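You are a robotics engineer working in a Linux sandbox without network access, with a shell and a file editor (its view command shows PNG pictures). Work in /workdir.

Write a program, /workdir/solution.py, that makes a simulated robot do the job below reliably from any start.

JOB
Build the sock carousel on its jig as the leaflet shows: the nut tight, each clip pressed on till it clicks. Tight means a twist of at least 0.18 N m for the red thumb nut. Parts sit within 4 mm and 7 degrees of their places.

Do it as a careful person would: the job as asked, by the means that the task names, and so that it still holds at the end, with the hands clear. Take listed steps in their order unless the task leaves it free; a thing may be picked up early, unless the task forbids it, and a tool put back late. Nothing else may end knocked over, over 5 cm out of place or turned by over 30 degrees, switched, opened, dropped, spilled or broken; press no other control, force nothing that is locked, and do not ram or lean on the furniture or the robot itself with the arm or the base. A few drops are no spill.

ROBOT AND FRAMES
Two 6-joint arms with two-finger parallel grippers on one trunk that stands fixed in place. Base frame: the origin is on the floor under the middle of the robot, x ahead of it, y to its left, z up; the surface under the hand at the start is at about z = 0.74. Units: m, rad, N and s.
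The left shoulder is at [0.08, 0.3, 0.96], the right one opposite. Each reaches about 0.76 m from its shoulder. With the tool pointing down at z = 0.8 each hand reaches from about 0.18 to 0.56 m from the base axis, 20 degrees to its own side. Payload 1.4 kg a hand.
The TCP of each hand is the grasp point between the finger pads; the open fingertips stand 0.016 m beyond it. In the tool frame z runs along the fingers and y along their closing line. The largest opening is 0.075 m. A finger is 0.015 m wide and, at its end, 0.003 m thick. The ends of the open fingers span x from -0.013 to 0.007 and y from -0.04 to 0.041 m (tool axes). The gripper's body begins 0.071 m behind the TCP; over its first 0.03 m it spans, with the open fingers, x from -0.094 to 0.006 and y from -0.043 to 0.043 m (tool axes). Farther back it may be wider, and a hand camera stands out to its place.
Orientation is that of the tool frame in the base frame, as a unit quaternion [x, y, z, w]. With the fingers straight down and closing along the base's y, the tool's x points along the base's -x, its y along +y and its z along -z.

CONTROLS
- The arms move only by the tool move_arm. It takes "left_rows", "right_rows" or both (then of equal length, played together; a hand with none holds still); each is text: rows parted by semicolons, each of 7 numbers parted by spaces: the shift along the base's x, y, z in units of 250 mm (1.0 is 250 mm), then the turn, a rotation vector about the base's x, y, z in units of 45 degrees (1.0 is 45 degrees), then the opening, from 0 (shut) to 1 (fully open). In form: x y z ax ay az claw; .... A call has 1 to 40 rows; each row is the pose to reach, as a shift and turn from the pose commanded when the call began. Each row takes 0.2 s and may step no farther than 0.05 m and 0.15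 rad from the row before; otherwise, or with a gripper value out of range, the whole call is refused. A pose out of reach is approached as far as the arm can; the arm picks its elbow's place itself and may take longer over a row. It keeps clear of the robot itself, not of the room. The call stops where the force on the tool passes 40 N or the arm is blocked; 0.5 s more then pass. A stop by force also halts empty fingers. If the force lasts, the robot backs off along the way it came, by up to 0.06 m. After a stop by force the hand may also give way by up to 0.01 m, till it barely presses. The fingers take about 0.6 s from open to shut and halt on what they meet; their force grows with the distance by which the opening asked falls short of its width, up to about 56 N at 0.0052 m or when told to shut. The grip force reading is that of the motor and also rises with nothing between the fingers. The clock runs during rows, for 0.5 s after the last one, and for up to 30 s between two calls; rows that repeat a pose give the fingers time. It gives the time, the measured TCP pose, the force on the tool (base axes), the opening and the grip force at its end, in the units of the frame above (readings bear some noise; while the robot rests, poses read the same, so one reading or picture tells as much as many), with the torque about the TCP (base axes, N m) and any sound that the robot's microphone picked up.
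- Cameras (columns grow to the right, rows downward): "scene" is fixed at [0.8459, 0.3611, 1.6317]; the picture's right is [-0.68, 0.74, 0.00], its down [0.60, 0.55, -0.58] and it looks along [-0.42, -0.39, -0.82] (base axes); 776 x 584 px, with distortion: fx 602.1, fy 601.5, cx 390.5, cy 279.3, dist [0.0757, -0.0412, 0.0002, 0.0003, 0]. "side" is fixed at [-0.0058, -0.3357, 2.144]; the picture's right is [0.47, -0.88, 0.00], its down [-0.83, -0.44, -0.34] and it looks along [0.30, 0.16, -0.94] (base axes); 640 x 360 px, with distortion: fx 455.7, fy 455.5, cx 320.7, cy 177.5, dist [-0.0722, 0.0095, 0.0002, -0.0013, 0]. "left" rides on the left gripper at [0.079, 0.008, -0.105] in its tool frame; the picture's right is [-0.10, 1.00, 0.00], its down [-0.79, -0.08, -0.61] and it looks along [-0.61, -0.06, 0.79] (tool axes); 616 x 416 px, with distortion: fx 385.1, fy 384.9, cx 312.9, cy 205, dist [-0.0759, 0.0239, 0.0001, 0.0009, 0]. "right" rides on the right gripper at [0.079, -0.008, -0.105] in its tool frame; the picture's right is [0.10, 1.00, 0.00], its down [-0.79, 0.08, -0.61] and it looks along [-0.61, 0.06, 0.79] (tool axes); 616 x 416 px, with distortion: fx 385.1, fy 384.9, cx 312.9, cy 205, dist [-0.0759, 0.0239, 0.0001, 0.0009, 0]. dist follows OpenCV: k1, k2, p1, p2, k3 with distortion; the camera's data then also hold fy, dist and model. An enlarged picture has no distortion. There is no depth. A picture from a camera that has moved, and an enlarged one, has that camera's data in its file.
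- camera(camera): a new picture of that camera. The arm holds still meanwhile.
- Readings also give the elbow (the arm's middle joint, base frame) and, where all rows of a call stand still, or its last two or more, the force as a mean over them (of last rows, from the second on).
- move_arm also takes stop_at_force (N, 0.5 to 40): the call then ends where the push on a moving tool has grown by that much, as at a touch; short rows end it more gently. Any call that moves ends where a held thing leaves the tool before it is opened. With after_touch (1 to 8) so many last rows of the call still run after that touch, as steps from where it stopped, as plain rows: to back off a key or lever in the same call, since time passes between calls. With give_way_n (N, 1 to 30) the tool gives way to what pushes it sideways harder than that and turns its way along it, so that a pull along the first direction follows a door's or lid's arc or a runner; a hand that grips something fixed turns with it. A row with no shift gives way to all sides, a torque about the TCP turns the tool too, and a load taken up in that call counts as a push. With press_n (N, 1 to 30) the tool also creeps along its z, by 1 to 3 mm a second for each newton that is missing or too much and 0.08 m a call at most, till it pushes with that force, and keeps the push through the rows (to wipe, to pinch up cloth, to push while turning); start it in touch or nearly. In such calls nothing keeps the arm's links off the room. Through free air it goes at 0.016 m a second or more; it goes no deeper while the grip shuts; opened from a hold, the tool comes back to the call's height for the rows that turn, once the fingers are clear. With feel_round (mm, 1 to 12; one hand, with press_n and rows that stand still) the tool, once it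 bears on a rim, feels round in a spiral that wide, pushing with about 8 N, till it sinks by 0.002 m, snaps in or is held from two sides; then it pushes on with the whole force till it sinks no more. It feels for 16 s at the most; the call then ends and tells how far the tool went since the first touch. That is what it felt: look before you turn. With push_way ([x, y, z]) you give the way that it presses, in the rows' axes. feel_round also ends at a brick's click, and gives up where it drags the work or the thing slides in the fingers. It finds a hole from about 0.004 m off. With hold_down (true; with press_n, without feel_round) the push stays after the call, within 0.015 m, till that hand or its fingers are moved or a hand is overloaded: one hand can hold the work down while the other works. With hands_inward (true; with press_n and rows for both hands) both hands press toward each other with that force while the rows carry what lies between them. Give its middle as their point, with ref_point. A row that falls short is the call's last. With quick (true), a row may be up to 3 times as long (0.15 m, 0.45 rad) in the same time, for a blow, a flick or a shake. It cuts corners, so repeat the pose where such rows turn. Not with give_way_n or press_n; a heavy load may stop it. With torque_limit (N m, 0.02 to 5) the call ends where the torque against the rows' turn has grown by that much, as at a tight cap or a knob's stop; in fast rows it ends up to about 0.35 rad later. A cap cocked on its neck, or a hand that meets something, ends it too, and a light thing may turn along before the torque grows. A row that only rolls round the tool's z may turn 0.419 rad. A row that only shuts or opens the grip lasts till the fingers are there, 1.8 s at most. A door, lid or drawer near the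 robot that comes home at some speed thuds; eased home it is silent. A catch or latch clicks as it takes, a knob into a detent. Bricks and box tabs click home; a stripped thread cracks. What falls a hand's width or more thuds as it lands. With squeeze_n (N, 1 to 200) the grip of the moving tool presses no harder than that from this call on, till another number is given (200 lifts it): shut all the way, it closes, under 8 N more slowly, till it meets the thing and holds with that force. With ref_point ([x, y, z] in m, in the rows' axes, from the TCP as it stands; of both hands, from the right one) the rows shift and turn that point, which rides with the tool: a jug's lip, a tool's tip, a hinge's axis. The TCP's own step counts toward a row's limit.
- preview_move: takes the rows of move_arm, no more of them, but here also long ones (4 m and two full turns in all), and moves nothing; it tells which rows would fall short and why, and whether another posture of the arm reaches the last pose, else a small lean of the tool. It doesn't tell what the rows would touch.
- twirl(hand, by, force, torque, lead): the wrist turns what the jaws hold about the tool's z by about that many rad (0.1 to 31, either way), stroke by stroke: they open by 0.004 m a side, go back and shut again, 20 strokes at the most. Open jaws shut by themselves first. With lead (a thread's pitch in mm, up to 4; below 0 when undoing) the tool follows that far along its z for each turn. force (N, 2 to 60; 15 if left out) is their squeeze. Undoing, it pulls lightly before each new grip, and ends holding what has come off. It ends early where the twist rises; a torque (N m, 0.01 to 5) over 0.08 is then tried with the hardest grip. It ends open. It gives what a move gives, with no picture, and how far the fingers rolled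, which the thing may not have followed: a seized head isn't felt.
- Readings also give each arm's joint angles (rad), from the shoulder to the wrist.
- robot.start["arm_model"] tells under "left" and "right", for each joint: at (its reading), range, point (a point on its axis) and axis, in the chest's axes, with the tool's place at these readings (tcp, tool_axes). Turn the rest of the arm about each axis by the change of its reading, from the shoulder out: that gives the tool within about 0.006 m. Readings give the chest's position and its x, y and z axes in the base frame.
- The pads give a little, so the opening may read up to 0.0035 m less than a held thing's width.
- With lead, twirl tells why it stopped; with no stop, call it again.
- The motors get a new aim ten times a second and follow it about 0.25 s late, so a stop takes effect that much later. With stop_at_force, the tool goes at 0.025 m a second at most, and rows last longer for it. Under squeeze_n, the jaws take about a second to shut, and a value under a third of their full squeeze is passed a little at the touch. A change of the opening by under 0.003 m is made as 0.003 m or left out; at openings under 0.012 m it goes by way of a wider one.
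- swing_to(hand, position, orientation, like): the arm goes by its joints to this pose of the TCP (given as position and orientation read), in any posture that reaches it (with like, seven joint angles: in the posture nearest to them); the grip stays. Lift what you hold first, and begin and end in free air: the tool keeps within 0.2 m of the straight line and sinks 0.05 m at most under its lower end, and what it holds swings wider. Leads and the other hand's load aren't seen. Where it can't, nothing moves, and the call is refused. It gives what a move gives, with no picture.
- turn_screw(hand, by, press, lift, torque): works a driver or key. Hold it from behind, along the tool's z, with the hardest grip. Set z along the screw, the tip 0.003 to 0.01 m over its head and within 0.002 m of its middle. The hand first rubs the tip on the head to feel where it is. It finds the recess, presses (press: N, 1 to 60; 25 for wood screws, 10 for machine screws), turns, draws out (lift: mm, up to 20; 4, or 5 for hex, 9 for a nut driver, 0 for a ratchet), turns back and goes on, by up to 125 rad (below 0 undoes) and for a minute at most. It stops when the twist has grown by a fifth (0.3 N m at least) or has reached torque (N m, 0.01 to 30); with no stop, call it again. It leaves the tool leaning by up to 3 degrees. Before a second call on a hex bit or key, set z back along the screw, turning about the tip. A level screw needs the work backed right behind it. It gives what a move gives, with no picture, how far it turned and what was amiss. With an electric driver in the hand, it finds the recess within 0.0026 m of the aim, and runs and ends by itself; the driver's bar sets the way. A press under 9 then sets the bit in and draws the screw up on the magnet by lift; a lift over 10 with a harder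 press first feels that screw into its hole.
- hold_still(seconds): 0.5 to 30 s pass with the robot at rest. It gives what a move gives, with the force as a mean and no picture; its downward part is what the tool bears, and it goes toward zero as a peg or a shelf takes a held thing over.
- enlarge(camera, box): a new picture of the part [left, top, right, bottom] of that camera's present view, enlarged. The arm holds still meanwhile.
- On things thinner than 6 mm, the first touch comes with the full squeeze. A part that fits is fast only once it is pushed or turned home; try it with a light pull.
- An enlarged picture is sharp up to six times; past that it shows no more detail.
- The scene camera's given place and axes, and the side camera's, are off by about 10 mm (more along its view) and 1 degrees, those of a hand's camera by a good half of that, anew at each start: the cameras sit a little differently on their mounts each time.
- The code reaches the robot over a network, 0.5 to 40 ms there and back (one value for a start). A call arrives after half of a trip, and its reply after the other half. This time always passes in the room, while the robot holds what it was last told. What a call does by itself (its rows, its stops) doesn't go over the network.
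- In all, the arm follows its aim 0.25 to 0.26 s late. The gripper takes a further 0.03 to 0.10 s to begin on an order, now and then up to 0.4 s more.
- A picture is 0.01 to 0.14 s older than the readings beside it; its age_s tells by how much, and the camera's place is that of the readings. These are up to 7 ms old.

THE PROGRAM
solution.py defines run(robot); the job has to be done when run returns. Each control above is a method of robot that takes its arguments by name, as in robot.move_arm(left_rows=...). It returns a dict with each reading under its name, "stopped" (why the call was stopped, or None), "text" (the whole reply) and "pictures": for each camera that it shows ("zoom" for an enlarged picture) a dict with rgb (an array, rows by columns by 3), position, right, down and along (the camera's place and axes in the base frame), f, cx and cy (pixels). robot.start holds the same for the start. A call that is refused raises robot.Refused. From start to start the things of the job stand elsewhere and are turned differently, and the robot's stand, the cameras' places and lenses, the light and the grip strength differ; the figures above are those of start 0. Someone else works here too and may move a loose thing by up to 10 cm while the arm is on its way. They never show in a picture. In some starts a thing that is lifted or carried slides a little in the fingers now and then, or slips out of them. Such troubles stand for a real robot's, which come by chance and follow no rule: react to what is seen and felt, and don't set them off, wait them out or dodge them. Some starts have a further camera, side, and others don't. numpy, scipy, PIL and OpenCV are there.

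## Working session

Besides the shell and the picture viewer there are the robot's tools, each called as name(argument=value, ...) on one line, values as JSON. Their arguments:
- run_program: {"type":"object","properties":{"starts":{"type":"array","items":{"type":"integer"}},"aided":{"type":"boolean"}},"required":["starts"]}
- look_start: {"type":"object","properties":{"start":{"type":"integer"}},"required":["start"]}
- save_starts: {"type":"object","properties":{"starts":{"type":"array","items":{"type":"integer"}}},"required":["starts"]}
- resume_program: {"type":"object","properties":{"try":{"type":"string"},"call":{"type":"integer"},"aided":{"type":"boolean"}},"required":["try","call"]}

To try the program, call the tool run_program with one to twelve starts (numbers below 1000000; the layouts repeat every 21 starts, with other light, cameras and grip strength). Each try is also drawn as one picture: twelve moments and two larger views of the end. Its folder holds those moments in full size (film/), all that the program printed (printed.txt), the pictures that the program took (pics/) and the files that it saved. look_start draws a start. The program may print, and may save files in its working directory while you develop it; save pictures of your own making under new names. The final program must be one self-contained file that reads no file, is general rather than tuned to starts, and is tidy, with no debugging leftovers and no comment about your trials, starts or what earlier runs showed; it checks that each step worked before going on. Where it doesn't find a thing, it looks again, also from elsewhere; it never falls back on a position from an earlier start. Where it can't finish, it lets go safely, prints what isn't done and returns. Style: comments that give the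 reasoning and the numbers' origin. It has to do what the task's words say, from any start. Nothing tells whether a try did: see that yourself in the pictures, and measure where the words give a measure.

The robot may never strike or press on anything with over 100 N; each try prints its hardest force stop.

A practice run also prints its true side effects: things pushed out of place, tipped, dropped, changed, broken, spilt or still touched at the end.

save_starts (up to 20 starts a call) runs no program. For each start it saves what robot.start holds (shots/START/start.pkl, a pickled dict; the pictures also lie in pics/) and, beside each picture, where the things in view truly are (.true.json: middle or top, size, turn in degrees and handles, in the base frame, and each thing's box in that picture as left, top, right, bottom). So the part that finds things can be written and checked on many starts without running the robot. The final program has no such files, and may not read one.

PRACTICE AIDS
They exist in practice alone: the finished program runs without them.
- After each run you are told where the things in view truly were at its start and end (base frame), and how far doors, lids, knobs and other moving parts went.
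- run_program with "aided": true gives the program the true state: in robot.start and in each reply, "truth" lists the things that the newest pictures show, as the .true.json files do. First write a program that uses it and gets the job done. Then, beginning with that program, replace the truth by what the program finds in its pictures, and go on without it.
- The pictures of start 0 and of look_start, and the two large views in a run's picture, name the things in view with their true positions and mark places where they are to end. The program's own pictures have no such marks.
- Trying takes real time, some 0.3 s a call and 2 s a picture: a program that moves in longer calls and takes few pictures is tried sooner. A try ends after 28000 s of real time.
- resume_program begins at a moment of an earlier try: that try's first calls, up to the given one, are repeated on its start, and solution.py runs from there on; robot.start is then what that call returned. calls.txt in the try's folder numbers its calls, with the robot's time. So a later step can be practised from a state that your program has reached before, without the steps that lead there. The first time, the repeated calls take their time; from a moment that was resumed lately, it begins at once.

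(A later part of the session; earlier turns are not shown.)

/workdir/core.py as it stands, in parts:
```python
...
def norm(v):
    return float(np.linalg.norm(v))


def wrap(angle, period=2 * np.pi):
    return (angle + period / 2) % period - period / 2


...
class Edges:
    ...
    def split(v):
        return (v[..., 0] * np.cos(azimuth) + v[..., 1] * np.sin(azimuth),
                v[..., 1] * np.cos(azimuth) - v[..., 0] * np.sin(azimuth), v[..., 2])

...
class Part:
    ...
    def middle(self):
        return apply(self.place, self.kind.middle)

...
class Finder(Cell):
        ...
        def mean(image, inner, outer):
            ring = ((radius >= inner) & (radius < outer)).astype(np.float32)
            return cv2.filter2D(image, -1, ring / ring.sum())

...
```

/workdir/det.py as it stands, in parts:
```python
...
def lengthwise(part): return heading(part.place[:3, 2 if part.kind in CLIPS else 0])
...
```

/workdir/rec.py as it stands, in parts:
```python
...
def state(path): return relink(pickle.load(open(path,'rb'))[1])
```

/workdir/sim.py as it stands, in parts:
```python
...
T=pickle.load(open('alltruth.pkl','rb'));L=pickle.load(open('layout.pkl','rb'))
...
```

run_program(starts=[2,4,5,6,7,9,10,11,12,14,15,16])

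```text
start 2: the program ran to its end; ended at 172 s after 96 calls; force stops 0; side effects: none; picture: runs/025_start2/film.png
truly, at the start (base frame, m): carousel arm middle [0.364, 0.24, 0.75], turned 120.0 degrees; carousel arm middle [0.477, 0.269, 0.75], turned 130.0 degrees; carousel arm middle [0.332, 0.343, 0.75], turned -161.0 degrees; carousel arm middle [0.223, 0.476, 0.75], turned 22.0 degrees; carousel arm middle [0.417, 0.485, 0.75], turned 81.0 degrees; clamp disc middle [0.335, 0.455, 0.746], turned -21.0 degrees; red thumb nut middle [0.636, 0.311, 0.748], turned 156.0 degrees; yellow sock clip middle [0.434, -0.331, 0.747], turned -133.0 degrees; yellow sock clip middle [0.178, -0.096, 0.746], turned 103.0 degrees; yellow sock clip middle [0.504, -0.066, 0.746], turned 2.0 degrees; yellow sock clip middle [0.478, -0.247, 0.758], turned -16.0 degrees; yellow sock clip middle [0.327, -0.152, 0.746], turned 2.0 degrees; blue sock clip middle [0.382, -0.259, 0.76], turned -76.0 degrees; blue sock clip middle [0.316, -0.355, 0.748], turned -64.0 degrees; blue sock clip middle [0.178, -0.334, 0.748], turned 47.0 degrees; blue sock clip middle [0.526, -0.149, 0.748], turned -86.0 degrees
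truly, at the end (base frame, m): carousel arm middle [0.364, 0.24, 0.75], turned 120.0 degrees; carousel arm middle [0.477, 0.269, 0.75], turned 130.0 degrees; carousel arm middle [0.332, 0.343, 0.75], turned -161.0 degrees; carousel arm middle [0.223, 0.476, 0.75], turned 22.0 degrees; carousel arm middle [0.417, 0.485, 0.75], turned 81.0 degrees; clamp disc middle [0.335, 0.455, 0.746], turned -21.0 degrees; red thumb nut middle [0.636, 0.311, 0.748], turned 156.0 degrees; yellow sock clip middle [0.434, -0.331, 0.747], turned -133.0 degrees; yellow sock clip middle [0.178, -0.096, 0.746], turned 103.0 degrees; yellow sock clip middle [0.504, -0.066, 0.746], turned 2.0 degrees; yellow sock clip middle [0.478, -0.247, 0.758], turned -16.0 degrees; yellow sock clip middle [0.327, -0.152, 0.746], turned 2.0 degrees; blue sock clip middle [0.382, -0.259, 0.76], turned -76.0 degrees; blue sock clip middle [0.316, -0.355, 0.748], turned -64.0 degrees; blue sock clip middle [0.178, -0.334, 0.748], turned 47.0 degrees; blue sock clip middle [0.526, -0.149, 0.748], turned -86.0 degrees
[0, 0, 0, 0, 0] 96 calls, wall 252 cpu 21 []

start 4: the program ran to its end; ended at 140 s after 78 calls; force stops 0; side effects: none; picture: runs/025_start4/film.png
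truly, at the start (base frame, m): carousel arm middle [0.449, 0.454, 0.75], turned -5.0 degrees; carousel arm middle [0.54, 0.573, 0.75], turned 8.0 degrees; carousel arm middle [0.301, 0.498, 0.75], turned 85.0 degrees; carousel arm middle [0.607, 0.346, 0.75], turned -97.0 degrees; carousel arm middle [0.333, 0.647, 0.75], turned 160.0 degrees; clamp disc middle [0.389, 0.518, 0.746], turned -77.0 degrees; red thumb nut middle [0.406, 0.779, 0.748], turned 77.0 degrees; yellow sock clip middle [0.583, -0.122, 0.746], turned 49.0 degrees; yellow sock clip middle [0.614, 0.047, 0.746], turned -18.0 degrees; yellow sock clip middle [0.413, -0.121, 0.746], turned 155.0 degrees; yellow sock clip middle [0.347, 0.168, 0.746], turned -179.0 degrees; yellow sock clip middle [0.506, -0.08, 0.746], turned -108.0 degrees; blue sock clip middle [0.471, 0.06, 0.76], turned -51.0 degrees; blue sock clip middle [0.291, 0.287, 0.748], turned 149.0 degrees; blue sock clip middle [0.542, 0.022, 0.76], turned -6.0 degrees; blue sock clip middle [0.255, 0.052, 0.748], turned -144.0 degrees
truly, at the end (base frame, m): carousel arm middle [0.449, 0.454, 0.75], turned -5.0 degrees; carousel arm middle [0.54, 0.573, 0.75], turned 8.0 degrees; carousel arm middle [0.301, 0.498, 0.75], turned 85.0 degrees; carousel arm middle [0.607, 0.346, 0.75], turned -97.0 degrees; carousel arm middle [0.333, 0.647, 0.75], turned 160.0 degrees; clamp disc middle [0.389, 0.518, 0.746], turned -77.0 degrees; red thumb nut middle [0.406, 0.779, 0.748], turned 77.0 degrees; yellow sock clip middle [0.583, -0.122, 0.746], turned 49.0 degrees; yellow sock clip middle [0.614, 0.047, 0.746], turned -18.0 degrees; yellow sock clip middle [0.413, -0.121, 0.746], turned 155.0 degrees; yellow sock clip middle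 [0.347, 0.168, 0.746], turned -179.0 degrees; yellow sock clip middle [0.506, -0.08, 0.746], turned -108.0 degrees; blue sock clip middle [0.471, 0.06, 0.76], turned -51.0 degrees; blue sock clip middle [0.291, 0.287, 0.748], turned 149.0 degrees; blue sock clip middle [0.542, 0.022, 0.76], turned -6.0 degrees; blue sock clip middle [0.255, 0.052, 0.748], turned -144.0 degrees
[0, 0, 0, 0, 0] 78 calls, wall 211 cpu 18 []

start 5: the program ran to its end; ended at 157 s after 82 calls; force stops 0; side effects: none; picture: runs/025_start5/film.png
truly, at the start (base frame, m): carousel arm middle [0.366, 0.421, 0.75], turned -1.0 degrees; carousel arm middle [0.551, 0.193, 0.75], turned -22.0 degrees; carousel arm middle [0.578, 0.35, 0.75], turned -170.0 degrees; carousel arm middle [0.401, 0.307, 0.75], turned -99.0 degrees; carousel arm middle [0.396, 0.57, 0.75], turned -87.0 degrees; clamp disc middle [0.271, 0.346, 0.746], turned 104.0 degrees; red thumb nut middle [0.337, 0.339, 0.748], turned -106.0 degrees; yellow sock clip middle [0.36, -0.081, 0.746], turned 153.0 degrees; yellow sock clip middle [0.332, -0.329, 0.746], turned 134.0 degrees; yellow sock clip middle [0.438, -0.368, 0.746], turned -45.0 degrees; yellow sock clip middle [0.27, -0.232, 0.758], turned -112.0 degrees; yellow sock clip middle [0.572, -0.023, 0.746], turned 98.0 degrees; blue sock clip middle [0.322, -0.236, 0.76], turned 117.0 degrees; blue sock clip middle [0.235, -0.084, 0.748], turned -77.0 degrees; blue sock clip middle [0.244, -0.032, 0.748], turned 115.0 degrees; blue sock clip middle [0.453, -0.226, 0.76], turned -115.0 degrees
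truly, at the end (base frame, m): carousel arm middle [0.366, 0.421, 0.75], turned -1.0 degrees; carousel arm middle [0.551, 0.193, 0.75], turned -22.0 degrees; carousel arm middle [0.578, 0.35, 0.75], turned -170.0 degrees; carousel arm middle [0.401, 0.307, 0.75], turned -99.0 degrees; carousel arm middle [0.396, 0.57, 0.75], turned -87.0 degrees; clamp disc middle [0.271, 0.346, 0.746], turned 104.0 degrees; red thumb nut middle [0.337, 0.339, 0.748], turned -106.0 degrees; yellow sock clip middle [0.36, -0.081, 0.746], turned 153.0 degrees; yellow sock clip middle [0.332, -0.329, 0.746], turned 134.0 degrees; yellow sock clip middle [0.438, -0.368, 0.746], turned -45.0 degrees; yellow sock clip middle [0.27, -0.232, 0.758], turned -112.0 degrees; yellow sock clip middle [0.572, -0.023, 0.746], turned 98.0 degrees; blue sock clip middle [0.322, -0.236, 0.76], turned 117.0 degrees; blue sock clip middle [0.235, -0.084, 0.748], turned -77.0 degrees; blue sock clip middle [0.244, -0.032, 0.748], turned 115.0 degrees; blue sock clip middle [0.453, -0.226, 0.76], turned -115.0 degrees
[0, 0, 0, 0, 0] 82 calls, wall 216 cpu 20 []

start 6: the program ran to its end; ended at 145 s after 80 calls; force stops 0; side effects: none; picture: runs/025_start6/film.png
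truly, at the start (base frame, m): carousel arm middle [0.564, 0.272, 0.75], turned 154.0 degrees; carousel arm middle [0.552, 0.403, 0.75], turned -118.0 degrees; carousel arm middle [0.325, 0.319, 0.75], turned -6.0 degrees; carousel arm middle [0.305, 0.094, 0.75], turned -115.0 degrees; carousel arm middle [0.397, 0.437, 0.75], turned 69.0 degrees; clamp disc middle [0.398, 0.218, 0.746], turned 21.0 degrees; red thumb nut middle [0.48, 0.464, 0.748], turned -80.0 degrees; yellow sock clip middle [0.363, -0.277, 0.758], turned 142.0 degrees; yellow sock clip middle [0.461, -0.244, 0.758], turned -89.0 degrees; yellow sock clip middle [0.372, -0.339, 0.758], turned -68.0 degrees; yellow sock clip middle [0.543, -0.347, 0.758], turned 71.0 degrees; yellow sock clip middle [0.414, -0.163, 0.746], turned -18.0 degrees; blue sock clip middle [0.313, -0.371, 0.754], turned -91.0 degrees; blue sock clip middle [0.609, -0.057, 0.748], turned 164.0 degrees; blue sock clip middle [0.432, -0.386, 0.748], turned 62.0 degrees; blue sock clip middle [0.532, -0.403, 0.748], turned 48.0 degrees
truly, at the end (base frame, m): carousel arm middle [0.564, 0.272, 0.75], turned 154.0 degrees; carousel arm middle [0.552, 0.403, 0.75], turned -118.0 degrees; carousel arm middle [0.325, 0.319, 0.75], turned -6.0 degrees; carousel arm middle [0.305, 0.094, 0.75], turned -115.0 degrees; carousel arm middle [0.397, 0.437, 0.75], turned 69.0 degrees; clamp disc middle [0.398, 0.218, 0.746], turned 21.0 degrees; red thumb nut middle [0.48, 0.464, 0.748], turned -80.0 degrees; yellow sock clip middle [0.363, -0.277, 0.758], turned 142.0 degrees; yellow sock clip middle [0.461, -0.244, 0.758], turned -89.0 degrees; yellow sock clip middle [0.372, -0.339, 0.758], turned -68.0 degrees; yellow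 sock clip middle [0.543, -0.347, 0.758], turned 71.0 degrees; yellow sock clip middle [0.414, -0.163, 0.746], turned -18.0 degrees; blue sock clip middle [0.313, -0.371, 0.754], turned -91.0 degrees; blue sock clip middle [0.609, -0.057, 0.748], turned 164.0 degrees; blue sock clip middle [0.432, -0.386, 0.748], turned 62.0 degrees; blue sock clip middle [0.532, -0.403, 0.748], turned 48.0 degrees
[0, 0, 0, 0, 0] 80 calls, wall 209 cpu 18 []

start 7: the program ran to its end; ended at 149 s after 87 calls; force stops 0; side effects: none; picture: runs/025_start7/film.png
truly, at the start (base frame, m): carousel arm middle [0.339, 0.269, 0.75], turned 84.0 degrees; carousel arm middle [0.618, -0.052, 0.75], turned -73.0 degrees; carousel arm middle [0.454, 0.229, 0.75], turned 106.0 degrees; carousel arm middle [0.463, 0.116, 0.75], turned -18.0 degrees; carousel arm middle [0.598, 0.259, 0.75], turned 174.0 degrees; clamp disc middle [0.328, 0.033, 0.746], turned 74.0 degrees; red thumb nut middle [0.502, 0.344, 0.748], turned 20.0 degrees; yellow sock clip middle [0.302, -0.446, 0.758], turned 37.0 degrees; yellow sock clip middle [0.273, -0.369, 0.746], turned 141.0 degrees; yellow sock clip middle [0.527, -0.438, 0.758], turned 48.0 degrees; yellow sock clip middle [0.384, -0.262, 0.746], turned 173.0 degrees; yellow sock clip middle [0.453, -0.305, 0.746], turned 179.0 degrees; blue sock clip middle [0.376, -0.521, 0.748], turned 107.0 degrees; blue sock clip middle [0.5, -0.399, 0.76], turned 162.0 degrees; blue sock clip middle [0.636, -0.373, 0.748], turned -28.0 degrees; blue sock clip middle [0.483, -0.451, 0.759], turned 48.0 degrees
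truly, at the end (base frame, m): carousel arm middle [0.339, 0.269, 0.75], turned 84.0 degrees; carousel arm middle [0.618, -0.052, 0.75], turned -73.0 degrees; carousel arm middle [0.454, 0.229, 0.75], turned 106.0 degrees; carousel arm middle [0.463, 0.116, 0.75], turned -18.0 degrees; carousel arm middle [0.598, 0.259, 0.75], turned 174.0 degrees; clamp disc middle [0.328, 0.033, 0.746], turned 74.0 degrees; red thumb nut middle [0.502, 0.344, 0.748], turned 20.0 degrees; yellow sock clip middle [0.302, -0.446, 0.758], turned 37.0 degrees; yellow sock clip middle [0.273, -0.369, 0.746], turned 141.0 degrees; yellow sock clip middle [0.527, -0.438, 0.758], turned 48.0 degrees; yellow sock clip middle [0.384, -0.262, 0.746], turned 173.0 degrees; yellow sock clip middle [0.453, -0.305, 0.746], turned 179.0 degrees; blue sock clip middle [0.376, -0.521, 0.748], turned 107.0 degrees; blue sock clip middle [0.5, -0.399, 0.76], turned 162.0 degrees; blue sock clip middle [0.636, -0.373, 0.748], turned -28.0 degrees; blue sock clip middle [0.483, -0.451, 0.759], turned 48.0 degrees
[0, 0, 0, 0, 0] 87 calls, wall 213 cpu 20 []

start 9: the program ran to its end; ended at 147 s after 79 calls; force stops 0; side effects: none; picture: runs/025_start9/film.png
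truly, at the start (base frame, m): carousel arm middle [0.566, 0.144, 0.75], turned 49.0 degrees; carousel arm middle [0.301, 0.451, 0.75], turned -176.0 degrees; carousel arm middle [0.285, 0.278, 0.75], turned -159.0 degrees; carousel arm middle [0.515, 0.357, 0.75], turned -179.0 degrees; carousel arm middle [0.273, 0.169, 0.75], turned 124.0 degrees; clamp disc middle [0.38, 0.184, 0.746], turned -144.0 degrees; red thumb nut middle [0.389, 0.3, 0.748], turned -123.0 degrees; yellow sock clip middle [0.37, -0.261, 0.758], turned -12.0 degrees; yellow sock clip middle [0.52, -0.191, 0.746], turned -105.0 degrees; yellow sock clip middle [0.229, 0.018, 0.746], turned -119.0 degrees; yellow sock clip middle [0.257, -0.387, 0.746], turned -13.0 degrees; yellow sock clip middle [0.552, -0.339, 0.753], turned -2.0 degrees; blue sock clip middle [0.364, -0.15, 0.748], turned 175.0 degrees; blue sock clip middle [0.47, -0.178, 0.748], turned -97.0 degrees; blue sock clip middle [0.248, -0.12, 0.748], turned 10.0 degrees; blue sock clip middle [0.246, -0.203, 0.753], turned 109.0 degrees
truly, at the end (base frame, m): carousel arm middle [0.566, 0.144, 0.75], turned 49.0 degrees; carousel arm middle [0.301, 0.451, 0.75], turned -176.0 degrees; carousel arm middle [0.285, 0.278, 0.75], turned -159.0 degrees; carousel arm middle [0.515, 0.357, 0.75], turned -179.0 degrees; carousel arm middle [0.273, 0.169, 0.75], turned 124.0 degrees; clamp disc middle [0.38, 0.184, 0.746], turned -144.0 degrees; red thumb nut middle [0.389, 0.3, 0.748], turned -123.0 degrees; yellow sock clip middle [0.37, -0.261, 0.758], turned -12.0 degrees; yellow sock clip middle [0.52, -0.191, 0.746], turned -105.0 degrees; yellow sock clip middle [0.229, 0.018, 0.746], turned -119.0 degrees; yellow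 sock clip middle [0.257, -0.387, 0.746], turned -13.0 degrees; yellow sock clip middle [0.552, -0.339, 0.753], turned -2.0 degrees; blue sock clip middle [0.364, -0.15, 0.748], turned 175.0 degrees; blue sock clip middle [0.47, -0.178, 0.748], turned -97.0 degrees; blue sock clip middle [0.248, -0.12, 0.748], turned 10.0 degrees; blue sock clip middle [0.246, -0.203, 0.753], turned 109.0 degrees
[0, 0, 0, 0, 0] 79 calls, wall 218 cpu 18 []

start 10: the program ran to its end; ended at 152 s after 80 calls; force stops 0; side effects: none; picture: runs/025_start10/film.png
truly, at the start (base frame, m): carousel arm middle [0.52, 0.45, 0.75], turned 16.0 degrees; carousel arm middle [0.597, 0.15, 0.75], turned -77.0 degrees; carousel arm middle [0.293, 0.261, 0.75], turned 167.0 degrees; carousel arm middle [0.465, 0.291, 0.75], turned 134.0 degrees; carousel arm middle [0.259, 0.023, 0.75], turned -80.0 degrees; clamp disc middle [0.523, 0.187, 0.746], turned 122.0 degrees; red thumb nut middle [0.275, 0.173, 0.748], turned -100.0 degrees; yellow sock clip middle [0.226, -0.306, 0.746], turned 120.0 degrees; yellow sock clip middle [0.344, -0.153, 0.746], turned 163.0 degrees; yellow sock clip middle [0.242, -0.401, 0.746], turned 58.0 degrees; yellow sock clip middle [0.606, -0.281, 0.746], turned -143.0 degrees; yellow sock clip middle [0.371, -0.27, 0.758], turned 47.0 degrees; blue sock clip middle [0.434, -0.185, 0.748], turned 106.0 degrees; blue sock clip middle [0.381, -0.394, 0.748], turned 37.0 degrees; blue sock clip middle [0.606, -0.056, 0.748], turned -52.0 degrees; blue sock clip middle [0.511, -0.374, 0.748], turned -5.0 degrees
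truly, at the end (base frame, m): carousel arm middle [0.52, 0.45, 0.75], turned 16.0 degrees; carousel arm middle [0.597, 0.15, 0.75], turned -77.0 degrees; carousel arm middle [0.293, 0.261, 0.75], turned 167.0 degrees; carousel arm middle [0.465, 0.291, 0.75], turned 134.0 degrees; carousel arm middle [0.259, 0.023, 0.75], turned -80.0 degrees; clamp disc middle [0.523, 0.187, 0.746], turned 122.0 degrees; red thumb nut middle [0.275, 0.173, 0.748], turned -100.0 degrees; yellow sock clip middle [0.226, -0.306, 0.746], turned 120.0 degrees; yellow sock clip middle [0.344, -0.153, 0.746], turned 163.0 degrees; yellow sock clip middle [0.242, -0.401, 0.746], turned 58.0 degrees; yellow sock clip middle [0.606, -0.281, 0.746], turned -143.0 degrees; yellow sock clip middle [0.371, -0.27, 0.758], turned 47.0 degrees; blue sock clip middle [0.434, -0.185, 0.748], turned 106.0 degrees; blue sock clip middle [0.381, -0.394, 0.748], turned 37.0 degrees; blue sock clip middle [0.606, -0.056, 0.748], turned -52.0 degrees; blue sock clip middle [0.511, -0.374, 0.748], turned -5.0 degrees
[0, 0, 0, 0, 0] 80 calls, wall 227 cpu 19 []

start 11: the program ran to its end; ended at 162 s after 89 calls; force stops 0; side effects: none; picture: runs/025_start11/film.png
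truly, at the start (base frame, m): carousel arm middle [0.317, -0.023, 0.75], turned -113.0 degrees; carousel arm middle [0.407, 0.561, 0.75], turned -6.0 degrees; carousel arm middle [0.631, 0.191, 0.75], turned 21.0 degrees; carousel arm middle [0.472, 0.427, 0.75], turned 164.0 degrees; carousel arm middle [0.346, 0.47, 0.75], turned -98.0 degrees; clamp disc middle [0.493, 0.335, 0.746], turned -8.0 degrees; red thumb nut middle [0.348, 0.304, 0.748], turned 135.0 degrees; yellow sock clip middle [0.547, -0.302, 0.746], turned -163.0 degrees; yellow sock clip middle [0.319, 0.102, 0.746], turned 30.0 degrees; yellow sock clip middle [0.622, -0.127, 0.746], turned -7.0 degrees; yellow sock clip middle [0.28, -0.119, 0.747], turned 112.0 degrees; yellow sock clip middle [0.352, -0.317, 0.746], turned -158.0 degrees; blue sock clip middle [0.304, -0.269, 0.748], turned -172.0 degrees; blue sock clip middle [0.413, -0.192, 0.76], turned -120.0 degrees; blue sock clip middle [0.411, -0.127, 0.759], turned -157.0 degrees; blue sock clip middle [0.521, -0.15, 0.76], turned -35.0 degrees
truly, at the end (base frame, m): carousel arm middle [0.317, -0.023, 0.75], turned -113.0 degrees; carousel arm middle [0.407, 0.561, 0.75], turned -6.0 degrees; carousel arm middle [0.631, 0.191, 0.75], turned 21.0 degrees; carousel arm middle [0.472, 0.427, 0.75], turned 164.0 degrees; carousel arm middle [0.346, 0.47, 0.75], turned -98.0 degrees; clamp disc middle [0.493, 0.335, 0.746], turned -8.0 degrees; red thumb nut middle [0.348, 0.304, 0.748], turned 135.0 degrees; yellow sock clip middle [0.547, -0.302, 0.746], turned -163.0 degrees; yellow sock clip middle [0.319, 0.102, 0.746], turned 30.0 degrees; yellow sock clip middle [0.622, -0.127, 0.746], turned -7.0 degrees; yellow sock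 clip middle [0.28, -0.119, 0.747], turned 112.0 degrees; yellow sock clip middle [0.352, -0.317, 0.746], turned -158.0 degrees; blue sock clip middle [0.304, -0.269, 0.748], turned -172.0 degrees; blue sock clip middle [0.413, -0.192, 0.76], turned -120.0 degrees; blue sock clip middle [0.411, -0.127, 0.759], turned -157.0 degrees; blue sock clip middle [0.521, -0.15, 0.76], turned -35.0 degrees
[0, 0, 0, 0, 0] 89 calls, wall 235 cpu 18 []

start 12: the program ran to its end; ended at 158 s after 82 calls; force stops 0; side effects: none; picture: runs/025_start12/film.png
truly, at the start (base frame, m): carousel arm middle [0.429, 0.164, 0.75], turned 148.0 degrees; carousel arm middle [0.278, 0.307, 0.75], turned 0.0 degrees; carousel arm middle [0.445, 0.227, 0.75], turned 1.0 degrees; carousel arm middle [0.274, 0.447, 0.75], turned -122.0 degrees; carousel arm middle [0.614, 0.225, 0.75], turned -67.0 degrees; clamp disc middle [0.466, 0.336, 0.746], turned 105.0 degrees; red thumb nut middle [0.28, 0.13, 0.748], turned 90.0 degrees; yellow sock clip middle [0.236, -0.206, 0.746], turned 156.0 degrees; yellow sock clip middle [0.469, -0.332, 0.758], turned -132.0 degrees; yellow sock clip middle [0.329, -0.451, 0.746], turned -4.0 degrees; yellow sock clip middle [0.566, -0.132, 0.746], turned -29.0 degrees; yellow sock clip middle [0.264, -0.442, 0.747], turned -24.0 degrees; blue sock clip middle [0.235, -0.106, 0.748], turned -126.0 degrees; blue sock clip middle [0.359, -0.224, 0.748], turned 164.0 degrees; blue sock clip middle [0.267, -0.115, 0.748], turned 77.0 degrees; blue sock clip middle [0.4, -0.292, 0.76], turned -17.0 degrees
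truly, at the end (base frame, m): carousel arm middle [0.429, 0.164, 0.75], turned 148.0 degrees; carousel arm middle [0.278, 0.307, 0.75], turned 0.0 degrees; carousel arm middle [0.445, 0.227, 0.75], turned 1.0 degrees; carousel arm middle [0.274, 0.447, 0.75], turned -122.0 degrees; carousel arm middle [0.614, 0.225, 0.75], turned -67.0 degrees; clamp disc middle [0.466, 0.336, 0.746], turned 105.0 degrees; red thumb nut middle [0.28, 0.13, 0.748], turned 90.0 degrees; yellow sock clip middle [0.236, -0.206, 0.746], turned 156.0 degrees; yellow sock clip middle [0.469, -0.332, 0.758], turned -132.0 degrees; yellow sock clip middle [0.329, -0.451, 0.746], turned -4.0 degrees; yellow sock clip middle [0.566, -0.132, 0.746], turned -29.0 degrees; yellow sock clip middle [0.264, -0.442, 0.747], turned -24.0 degrees; blue sock clip middle [0.235, -0.106, 0.748], turned -126.0 degrees; blue sock clip middle [0.359, -0.224, 0.748], turned 164.0 degrees; blue sock clip middle [0.267, -0.115, 0.748], turned 77.0 degrees; blue sock clip middle [0.4, -0.292, 0.76], turned -17.0 degrees
[0, 0, 0, 0, 0] 82 calls, wall 225 cpu 19 []

start 14: the program ran to its end; ended at 147 s after 76 calls; force stops 0; side effects: none; picture: runs/025_start14/film.png
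truly, at the start (base frame, m): carousel arm middle [0.497, 0.216, 0.75], turned 113.0 degrees; carousel arm middle [0.66, 0.312, 0.75], turned -78.0 degrees; carousel arm middle [0.499, 0.478, 0.75], turned -19.0 degrees; carousel arm middle [0.475, 0.361, 0.75], turned -176.0 degrees; carousel arm middle [0.312, 0.098, 0.75], turned -134.0 degrees; clamp disc middle [0.627, 0.054, 0.746], turned -9.0 degrees; red thumb nut middle [0.408, 0.182, 0.748], turned -55.0 degrees; yellow sock clip middle [0.312, -0.204, 0.746], turned -152.0 degrees; yellow sock clip middle [0.628, -0.129, 0.746], turned 109.0 degrees; yellow sock clip middle [0.411, -0.341, 0.758], turned -13.0 degrees; yellow sock clip middle [0.628, -0.314, 0.746], turned 67.0 degrees; yellow sock clip middle [0.309, -0.28, 0.758], turned -24.0 degrees; blue sock clip middle [0.392, -0.402, 0.748], turned -63.0 degrees; blue sock clip middle [0.399, -0.191, 0.748], turned 131.0 degrees; blue sock clip middle [0.485, -0.296, 0.76], turned 169.0 degrees; blue sock clip middle [0.387, -0.271, 0.76], turned 176.0 degrees
truly, at the end (base frame, m): carousel arm middle [0.497, 0.216, 0.75], turned 113.0 degrees; carousel arm middle [0.66, 0.312, 0.75], turned -78.0 degrees; carousel arm middle [0.499, 0.478, 0.75], turned -19.0 degrees; carousel arm middle [0.475, 0.361, 0.75], turned -176.0 degrees; carousel arm middle [0.312, 0.098, 0.75], turned -134.0 degrees; clamp disc middle [0.627, 0.054, 0.746], turned -9.0 degrees; red thumb nut middle [0.408, 0.182, 0.748], turned -55.0 degrees; yellow sock clip middle [0.312, -0.204, 0.746], turned -152.0 degrees; yellow sock clip middle [0.628, -0.129, 0.746], turned 109.0 degrees; yellow sock clip middle [0.411, -0.341, 0.758], turned -13.0 degrees; yellow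 sock clip middle [0.628, -0.314, 0.746], turned 67.0 degrees; yellow sock clip middle [0.309, -0.28, 0.758], turned -24.0 degrees; blue sock clip middle [0.392, -0.402, 0.748], turned -63.0 degrees; blue sock clip middle [0.399, -0.191, 0.748], turned 131.0 degrees; blue sock clip middle [0.485, -0.296, 0.76], turned 169.0 degrees; blue sock clip middle [0.387, -0.271, 0.76], turned 176.0 degrees
[0, 0, 0, 0, 0] 76 calls, wall 221 cpu 19 []

start 15: the program ran to its end; ended at 150 s after 85 calls; force stops 0; side effects: none; picture: runs/025_start15/film.png
truly, at the start (base frame, m): carousel arm middle [0.483, 0.271, 0.75], turned 14.0 degrees; carousel arm middle [0.288, 0.016, 0.75], turned -108.0 degrees; carousel arm middle [0.363, 0.418, 0.75], turned -179.0 degrees; carousel arm middle [0.672, 0.345, 0.75], turned -25.0 degrees; carousel arm middle [0.48, 0.462, 0.75], turned -116.0 degrees; clamp disc middle [0.697, 0.435, 0.746], turned -166.0 degrees; red thumb nut middle [0.385, 0.32, 0.748], turned 114.0 degrees; yellow sock clip middle [0.523, -0.206, 0.758], turned 14.0 degrees; yellow sock clip middle [0.441, -0.283, 0.746], turned 35.0 degrees; yellow sock clip middle [0.55, -0.32, 0.746], turned 147.0 degrees; yellow sock clip middle [0.451, -0.077, 0.746], turned 25.0 degrees; yellow sock clip middle [0.562, -0.037, 0.746], turned -41.0 degrees; blue sock clip middle [0.435, -0.21, 0.76], turned -129.0 degrees; blue sock clip middle [0.613, -0.275, 0.748], turned -126.0 degrees; blue sock clip middle [0.649, 0.022, 0.748], turned 93.0 degrees; blue sock clip middle [0.371, -0.028, 0.748], turned -88.0 degrees
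truly, at the end (base frame, m): carousel arm middle [0.483, 0.271, 0.75], turned 14.0 degrees; carousel arm middle [0.288, 0.016, 0.75], turned -108.0 degrees; carousel arm middle [0.363, 0.418, 0.75], turned -179.0 degrees; carousel arm middle [0.672, 0.345, 0.75], turned -25.0 degrees; carousel arm middle [0.48, 0.462, 0.75], turned -116.0 degrees; clamp disc middle [0.697, 0.435, 0.746], turned -166.0 degrees; red thumb nut middle [0.385, 0.32, 0.748], turned 114.0 degrees; yellow sock clip middle [0.523, -0.206, 0.758], turned 14.0 degrees; yellow sock clip middle [0.441, -0.283, 0.746], turned 35.0 degrees; yellow sock clip middle [0.55, -0.32, 0.746], turned 147.0 degrees; yellow sock clip middle [0.451, -0.077, 0.746], turned 25.0 degrees; yellow sock clip middle [0.562, -0.037, 0.746], turned -41.0 degrees; blue sock clip middle [0.435, -0.21, 0.76], turned -129.0 degrees; blue sock clip middle [0.613, -0.275, 0.748], turned -126.0 degrees; blue sock clip middle [0.649, 0.022, 0.748], turned 93.0 degrees; blue sock clip middle [0.371, -0.028, 0.748], turned -88.0 degrees
[0, 0, 0, 0, 0] 85 calls, wall 216 cpu 19 []

start 16: the program ran to its end; ended at 146 s after 79 calls; force stops 0; side effects: none; picture: runs/025_start16/film.png
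truly, at the start (base frame, m): carousel arm middle [0.278, 0.015, 0.75], turned 168.0 degrees; carousel arm middle [0.531, 0.092, 0.75], turned 171.0 degrees; carousel arm middle [0.318, 0.299, 0.75], turned -87.0 degrees; carousel arm middle [0.318, 0.168, 0.75], turned -171.0 degrees; carousel arm middle [0.471, 0.298, 0.75], turned -116.0 degrees; clamp disc middle [0.278, 0.085, 0.746], turned -98.0 degrees; red thumb nut middle [0.435, 0.072, 0.748], turned -90.0 degrees; yellow sock clip middle [0.327, -0.419, 0.758], turned 125.0 degrees; yellow sock clip middle [0.533, -0.304, 0.746], turned -90.0 degrees; yellow sock clip middle [0.275, -0.311, 0.746], turned 28.0 degrees; yellow sock clip middle [0.304, -0.244, 0.746], turned -66.0 degrees; yellow sock clip middle [0.602, -0.204, 0.746], turned -26.0 degrees; blue sock clip middle [0.582, -0.522, 0.748], turned 146.0 degrees; blue sock clip middle [0.446, -0.448, 0.76], turned -174.0 degrees; blue sock clip middle [0.289, -0.565, 0.748], turned -35.0 degrees; blue sock clip middle [0.601, -0.454, 0.748], turned -152.0 degrees
truly, at the end (base frame, m): carousel arm middle [0.278, 0.015, 0.75], turned 168.0 degrees; carousel arm middle [0.531, 0.092, 0.75], turned 171.0 degrees; carousel arm middle [0.318, 0.299, 0.75], turned -87.0 degrees; carousel arm middle [0.318, 0.168, 0.75], turned -171.0 degrees; carousel arm middle [0.471, 0.298, 0.75], turned -116.0 degrees; clamp disc middle [0.278, 0.085, 0.746], turned -98.0 degrees; red thumb nut middle [0.435, 0.072, 0.748], turned -90.0 degrees; yellow sock clip middle [0.327, -0.419, 0.758], turned 125.0 degrees; yellow sock clip middle [0.533, -0.304, 0.746], turned -90.0 degrees; yellow sock clip middle [0.275, -0.311, 0.746], turned 28.0 degrees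; yellow sock clip middle [0.304, -0.244, 0.746], turned -66.0 degrees; yellow sock clip middle [0.602, -0.204, 0.746], turned -26.0 degrees; blue sock clip middle [0.582, -0.522, 0.748], turned 146.0 degrees; blue sock clip middle [0.446, -0.448, 0.76], turned -174.0 degrees; blue sock clip middle [0.289, -0.565, 0.748], turned -35.0 degrees; blue sock clip middle [0.601, -0.454, 0.748], turned -152.0 degrees
[0, 0, 0, 0, 0] 79 calls, wall 219 cpu 18 []
```

```bash
cd /workdir
cat > sc.py <<'E'
from det import *
import rec,glob,re
S={}
for d in sorted(glob.glob('runs/024_*')+glob.glob('runs/025_*')):
    s=int(d.split('start')[1]);fs=sorted(glob.glob(d+'/state*.pkl'),key=lambda f:int(re.findall(r'state(\d+)',f)[0]))
    S[s]=fs[0] if fs else d+'/end.pkl'
if __name__=='__main__':
  for s in sorted(S):
    c=rec.state(S[s]);out=[];used=[];errs=[]
    for t in T[s]:
        k={'car':ARM,'cla':DISC,'red':NUT,'yel':YELLOW,'blu':BLUE}[t['name'][:3]];P=[p for p in c.parts if p.kind is k]
        p=min(P,key=lambda p:norm(p.middle-t['centre']),default=None)
        if p is None or norm(p.middle-t['centre'])>.02: out.append(f"MISSING {t['name'][:3]} {t['centre']}");continue
        used.append(p);errs.append((p.middle-t['centre'])*1e3)
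        if not k.round:
            a=wrap(lengthwise(p)-t['yaw']*DEG)/DEG
            if abs(a)>8: out.append(f"{t['name'][:3]} yaw {a:.0f}")
    errs=np.array(errs)
    print(s,'jig',c.jig[:2,3].round(3),'mean',errs.mean(0).round(1),'max',np.abs(errs-errs.mean(0)).max(0).round(1),*out,'EXTRA',[(p.kind.name,p.middle.round(2)) for p in c.parts if p not in used],'leaf',(inv(c.table)@c.leaflet)[:2,3].round(3),'board',(inv(c.table)@c.board)[:2,3].round(3))
E
python sc.py
```

```text
0 jig [ 0.467 -0.1  ] mean [2.2 0.5 0.5] max [4.5 3.6 4.8] yel yaw -33 EXTRA [] leaf [0.21  0.065] board [-0.021 -0.288]
1 jig [0.402 0.328] mean [ 2.9 -0.  -0.2] max [3.7 4.2 1.2] EXTRA [('blue clip', array([0.63, 0.21, 0.76]))] leaf [0.293 0.073] board [-0.021 -0.288]
2 jig [0.364 0.05 ] mean [0.3 1.  0.4] max [3.6 2.7 4. ] yel yaw 89 yel yaw -21 blu yaw -180 EXTRA [('blue clip', array([ 0.49, -0.11,  0.75])), ('arm', array([0.35, 0.26, 0.75]))] leaf [ 0.263 -0.117] board [-0.02  -0.286]
3 jig [0.465 0.051] mean [-0.1  1.9 -0.2] max [3.3 2.4 3.7] yel yaw -88 EXTRA [('blue clip', array([ 0.56, -0.08,  0.75]))] leaf [ 0.282 -0.081] board [-0.02  -0.289]
4 jig [0.466 0.298] mean [ 1.2 -1.4 -0.1] max [3.3 2.6 6.3] MISSING car [0.607, 0.346, 0.75] MISSING red [0.406, 0.779, 0.748] yel yaw -179 blu yaw 89 EXTRA [('blue clip', array([0.35, 0.05, 0.76]))] leaf [0.219 0.134] board [-0.02 -0.29]
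5 jig [0.414 0.051] mean [-0.8  2.5  0. ] max [2.4 2.8 5.2] yel yaw -180 EXTRA [('blue clip', array([ 0.47, -0.3 ,  0.76]))] leaf [0.287 0.086] board [-0.023 -0.29 ]
6 jig [0.465 0.001] mean [0.8 0.6 0. ] max [3.2 9.5 6.6] blu yaw 14 EXTRA [('yellow clip', array([ 0.4 , -0.12,  0.83])), ('blue clip', array([ 0.31, -0.1 ,  0.75]))] leaf [ 0.25  -0.078] board [-0.021 -0.29 ]
7 jig [ 0.464 -0.098] mean [0.1 2.6 1. ] max [3.3 3.9 6. ] EXTRA [('blue clip', array([ 0.63, -0.47,  0.75]))] leaf [ 0.265 -0.099] board [-0.019 -0.289]
8 jig [ 0.418 -0.15 ] mean [2.5 0.8 0.1] max [2.8 2.6 7.8] blu yaw 180 EXTRA [('blue clip', array([ 0.44, -0.55,  0.75]))] leaf [ 0.267 -0.029] board [-0.017 -0.288]
9 jig [ 0.416 -0.   ] mean [ 1.6  0.2 -0.6] max [3.7 3.2 7.2] yel yaw -151 EXTRA [('blue clip', array([ 0.56, -0.39,  0.75]))] leaf [ 0.229 -0.125] board [-0.022 -0.289]
10 jig [0.414 0.001] mean [0.  0.2 0.4] max [2.5 3.3 7.5] blu yaw 90 EXTRA [('blue clip', array([ 0.56, -0.12,  0.75]))] leaf [0.295 0.016] board [-0.022 -0.288]
11 jig [0.465 0.1  ] mean [ 1.4 -0.3  0.1] max [3.9 2.4 2.4] yel yaw 92 EXTRA [('blue clip', array([ 0.35, -0.1 ,  0.75]))] leaf [ 0.277 -0.016] board [-0.02  -0.289]
12 jig [ 0.414 -0.049] mean [ 0.5  0.8 -0.2] max [3.2 3.2 2. ] yel yaw 91 EXTRA [('blue clip', array([ 0.4 , -0.44,  0.75]))] leaf [ 0.268 -0.079] board [-0.021 -0.29 ]
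13 jig [ 0.365 -0.1  ] mean [ 1.7 -0.  -0.2] max [2.1 2.2 6.6] yel yaw 61 blu yaw -23 blu yaw -92 EXTRA [('blue clip', array([ 0.19, -0.24,  0.75]))] leaf [0.258 0.128] board [ 0.008 -0.281]
14 jig [0.464 0.002] mean [0.9 1.5 0.4] max [1.7 2.  4.7] EXTRA [('blue clip', array([ 0.66, -0.06,  0.75]))] leaf [ 0.236 -0.033] board [-0.021 -0.289]
15 jig [0.465 0.1  ] mean [ 1.  -0.4 -0. ] max [5.  2.4 1.7] car yaw 180 EXTRA [('blue clip', array([ 0.56, -0.13,  0.75]))] leaf [ 0.266 -0.102] board [-0.019 -0.289]
16 jig [ 0.415 -0.15 ] mean [ 0.4 -0.1  0. ] max [4.1 2.5 3.2] EXTRA [('blue clip', array([ 0.55, -0.35,  0.75]))] leaf [0.272 0.078] board [-0.02  -0.302]
18 jig [ 0.365 -0.1  ] mean [1.8 0.1 0.4] max [ 6.3  6.7 12.5] yel yaw 179 EXTRA [('blue clip', array([ 0.23, -0.47,  0.75]))] leaf [0.282 0.027] board [-0.02  -0.289]
```

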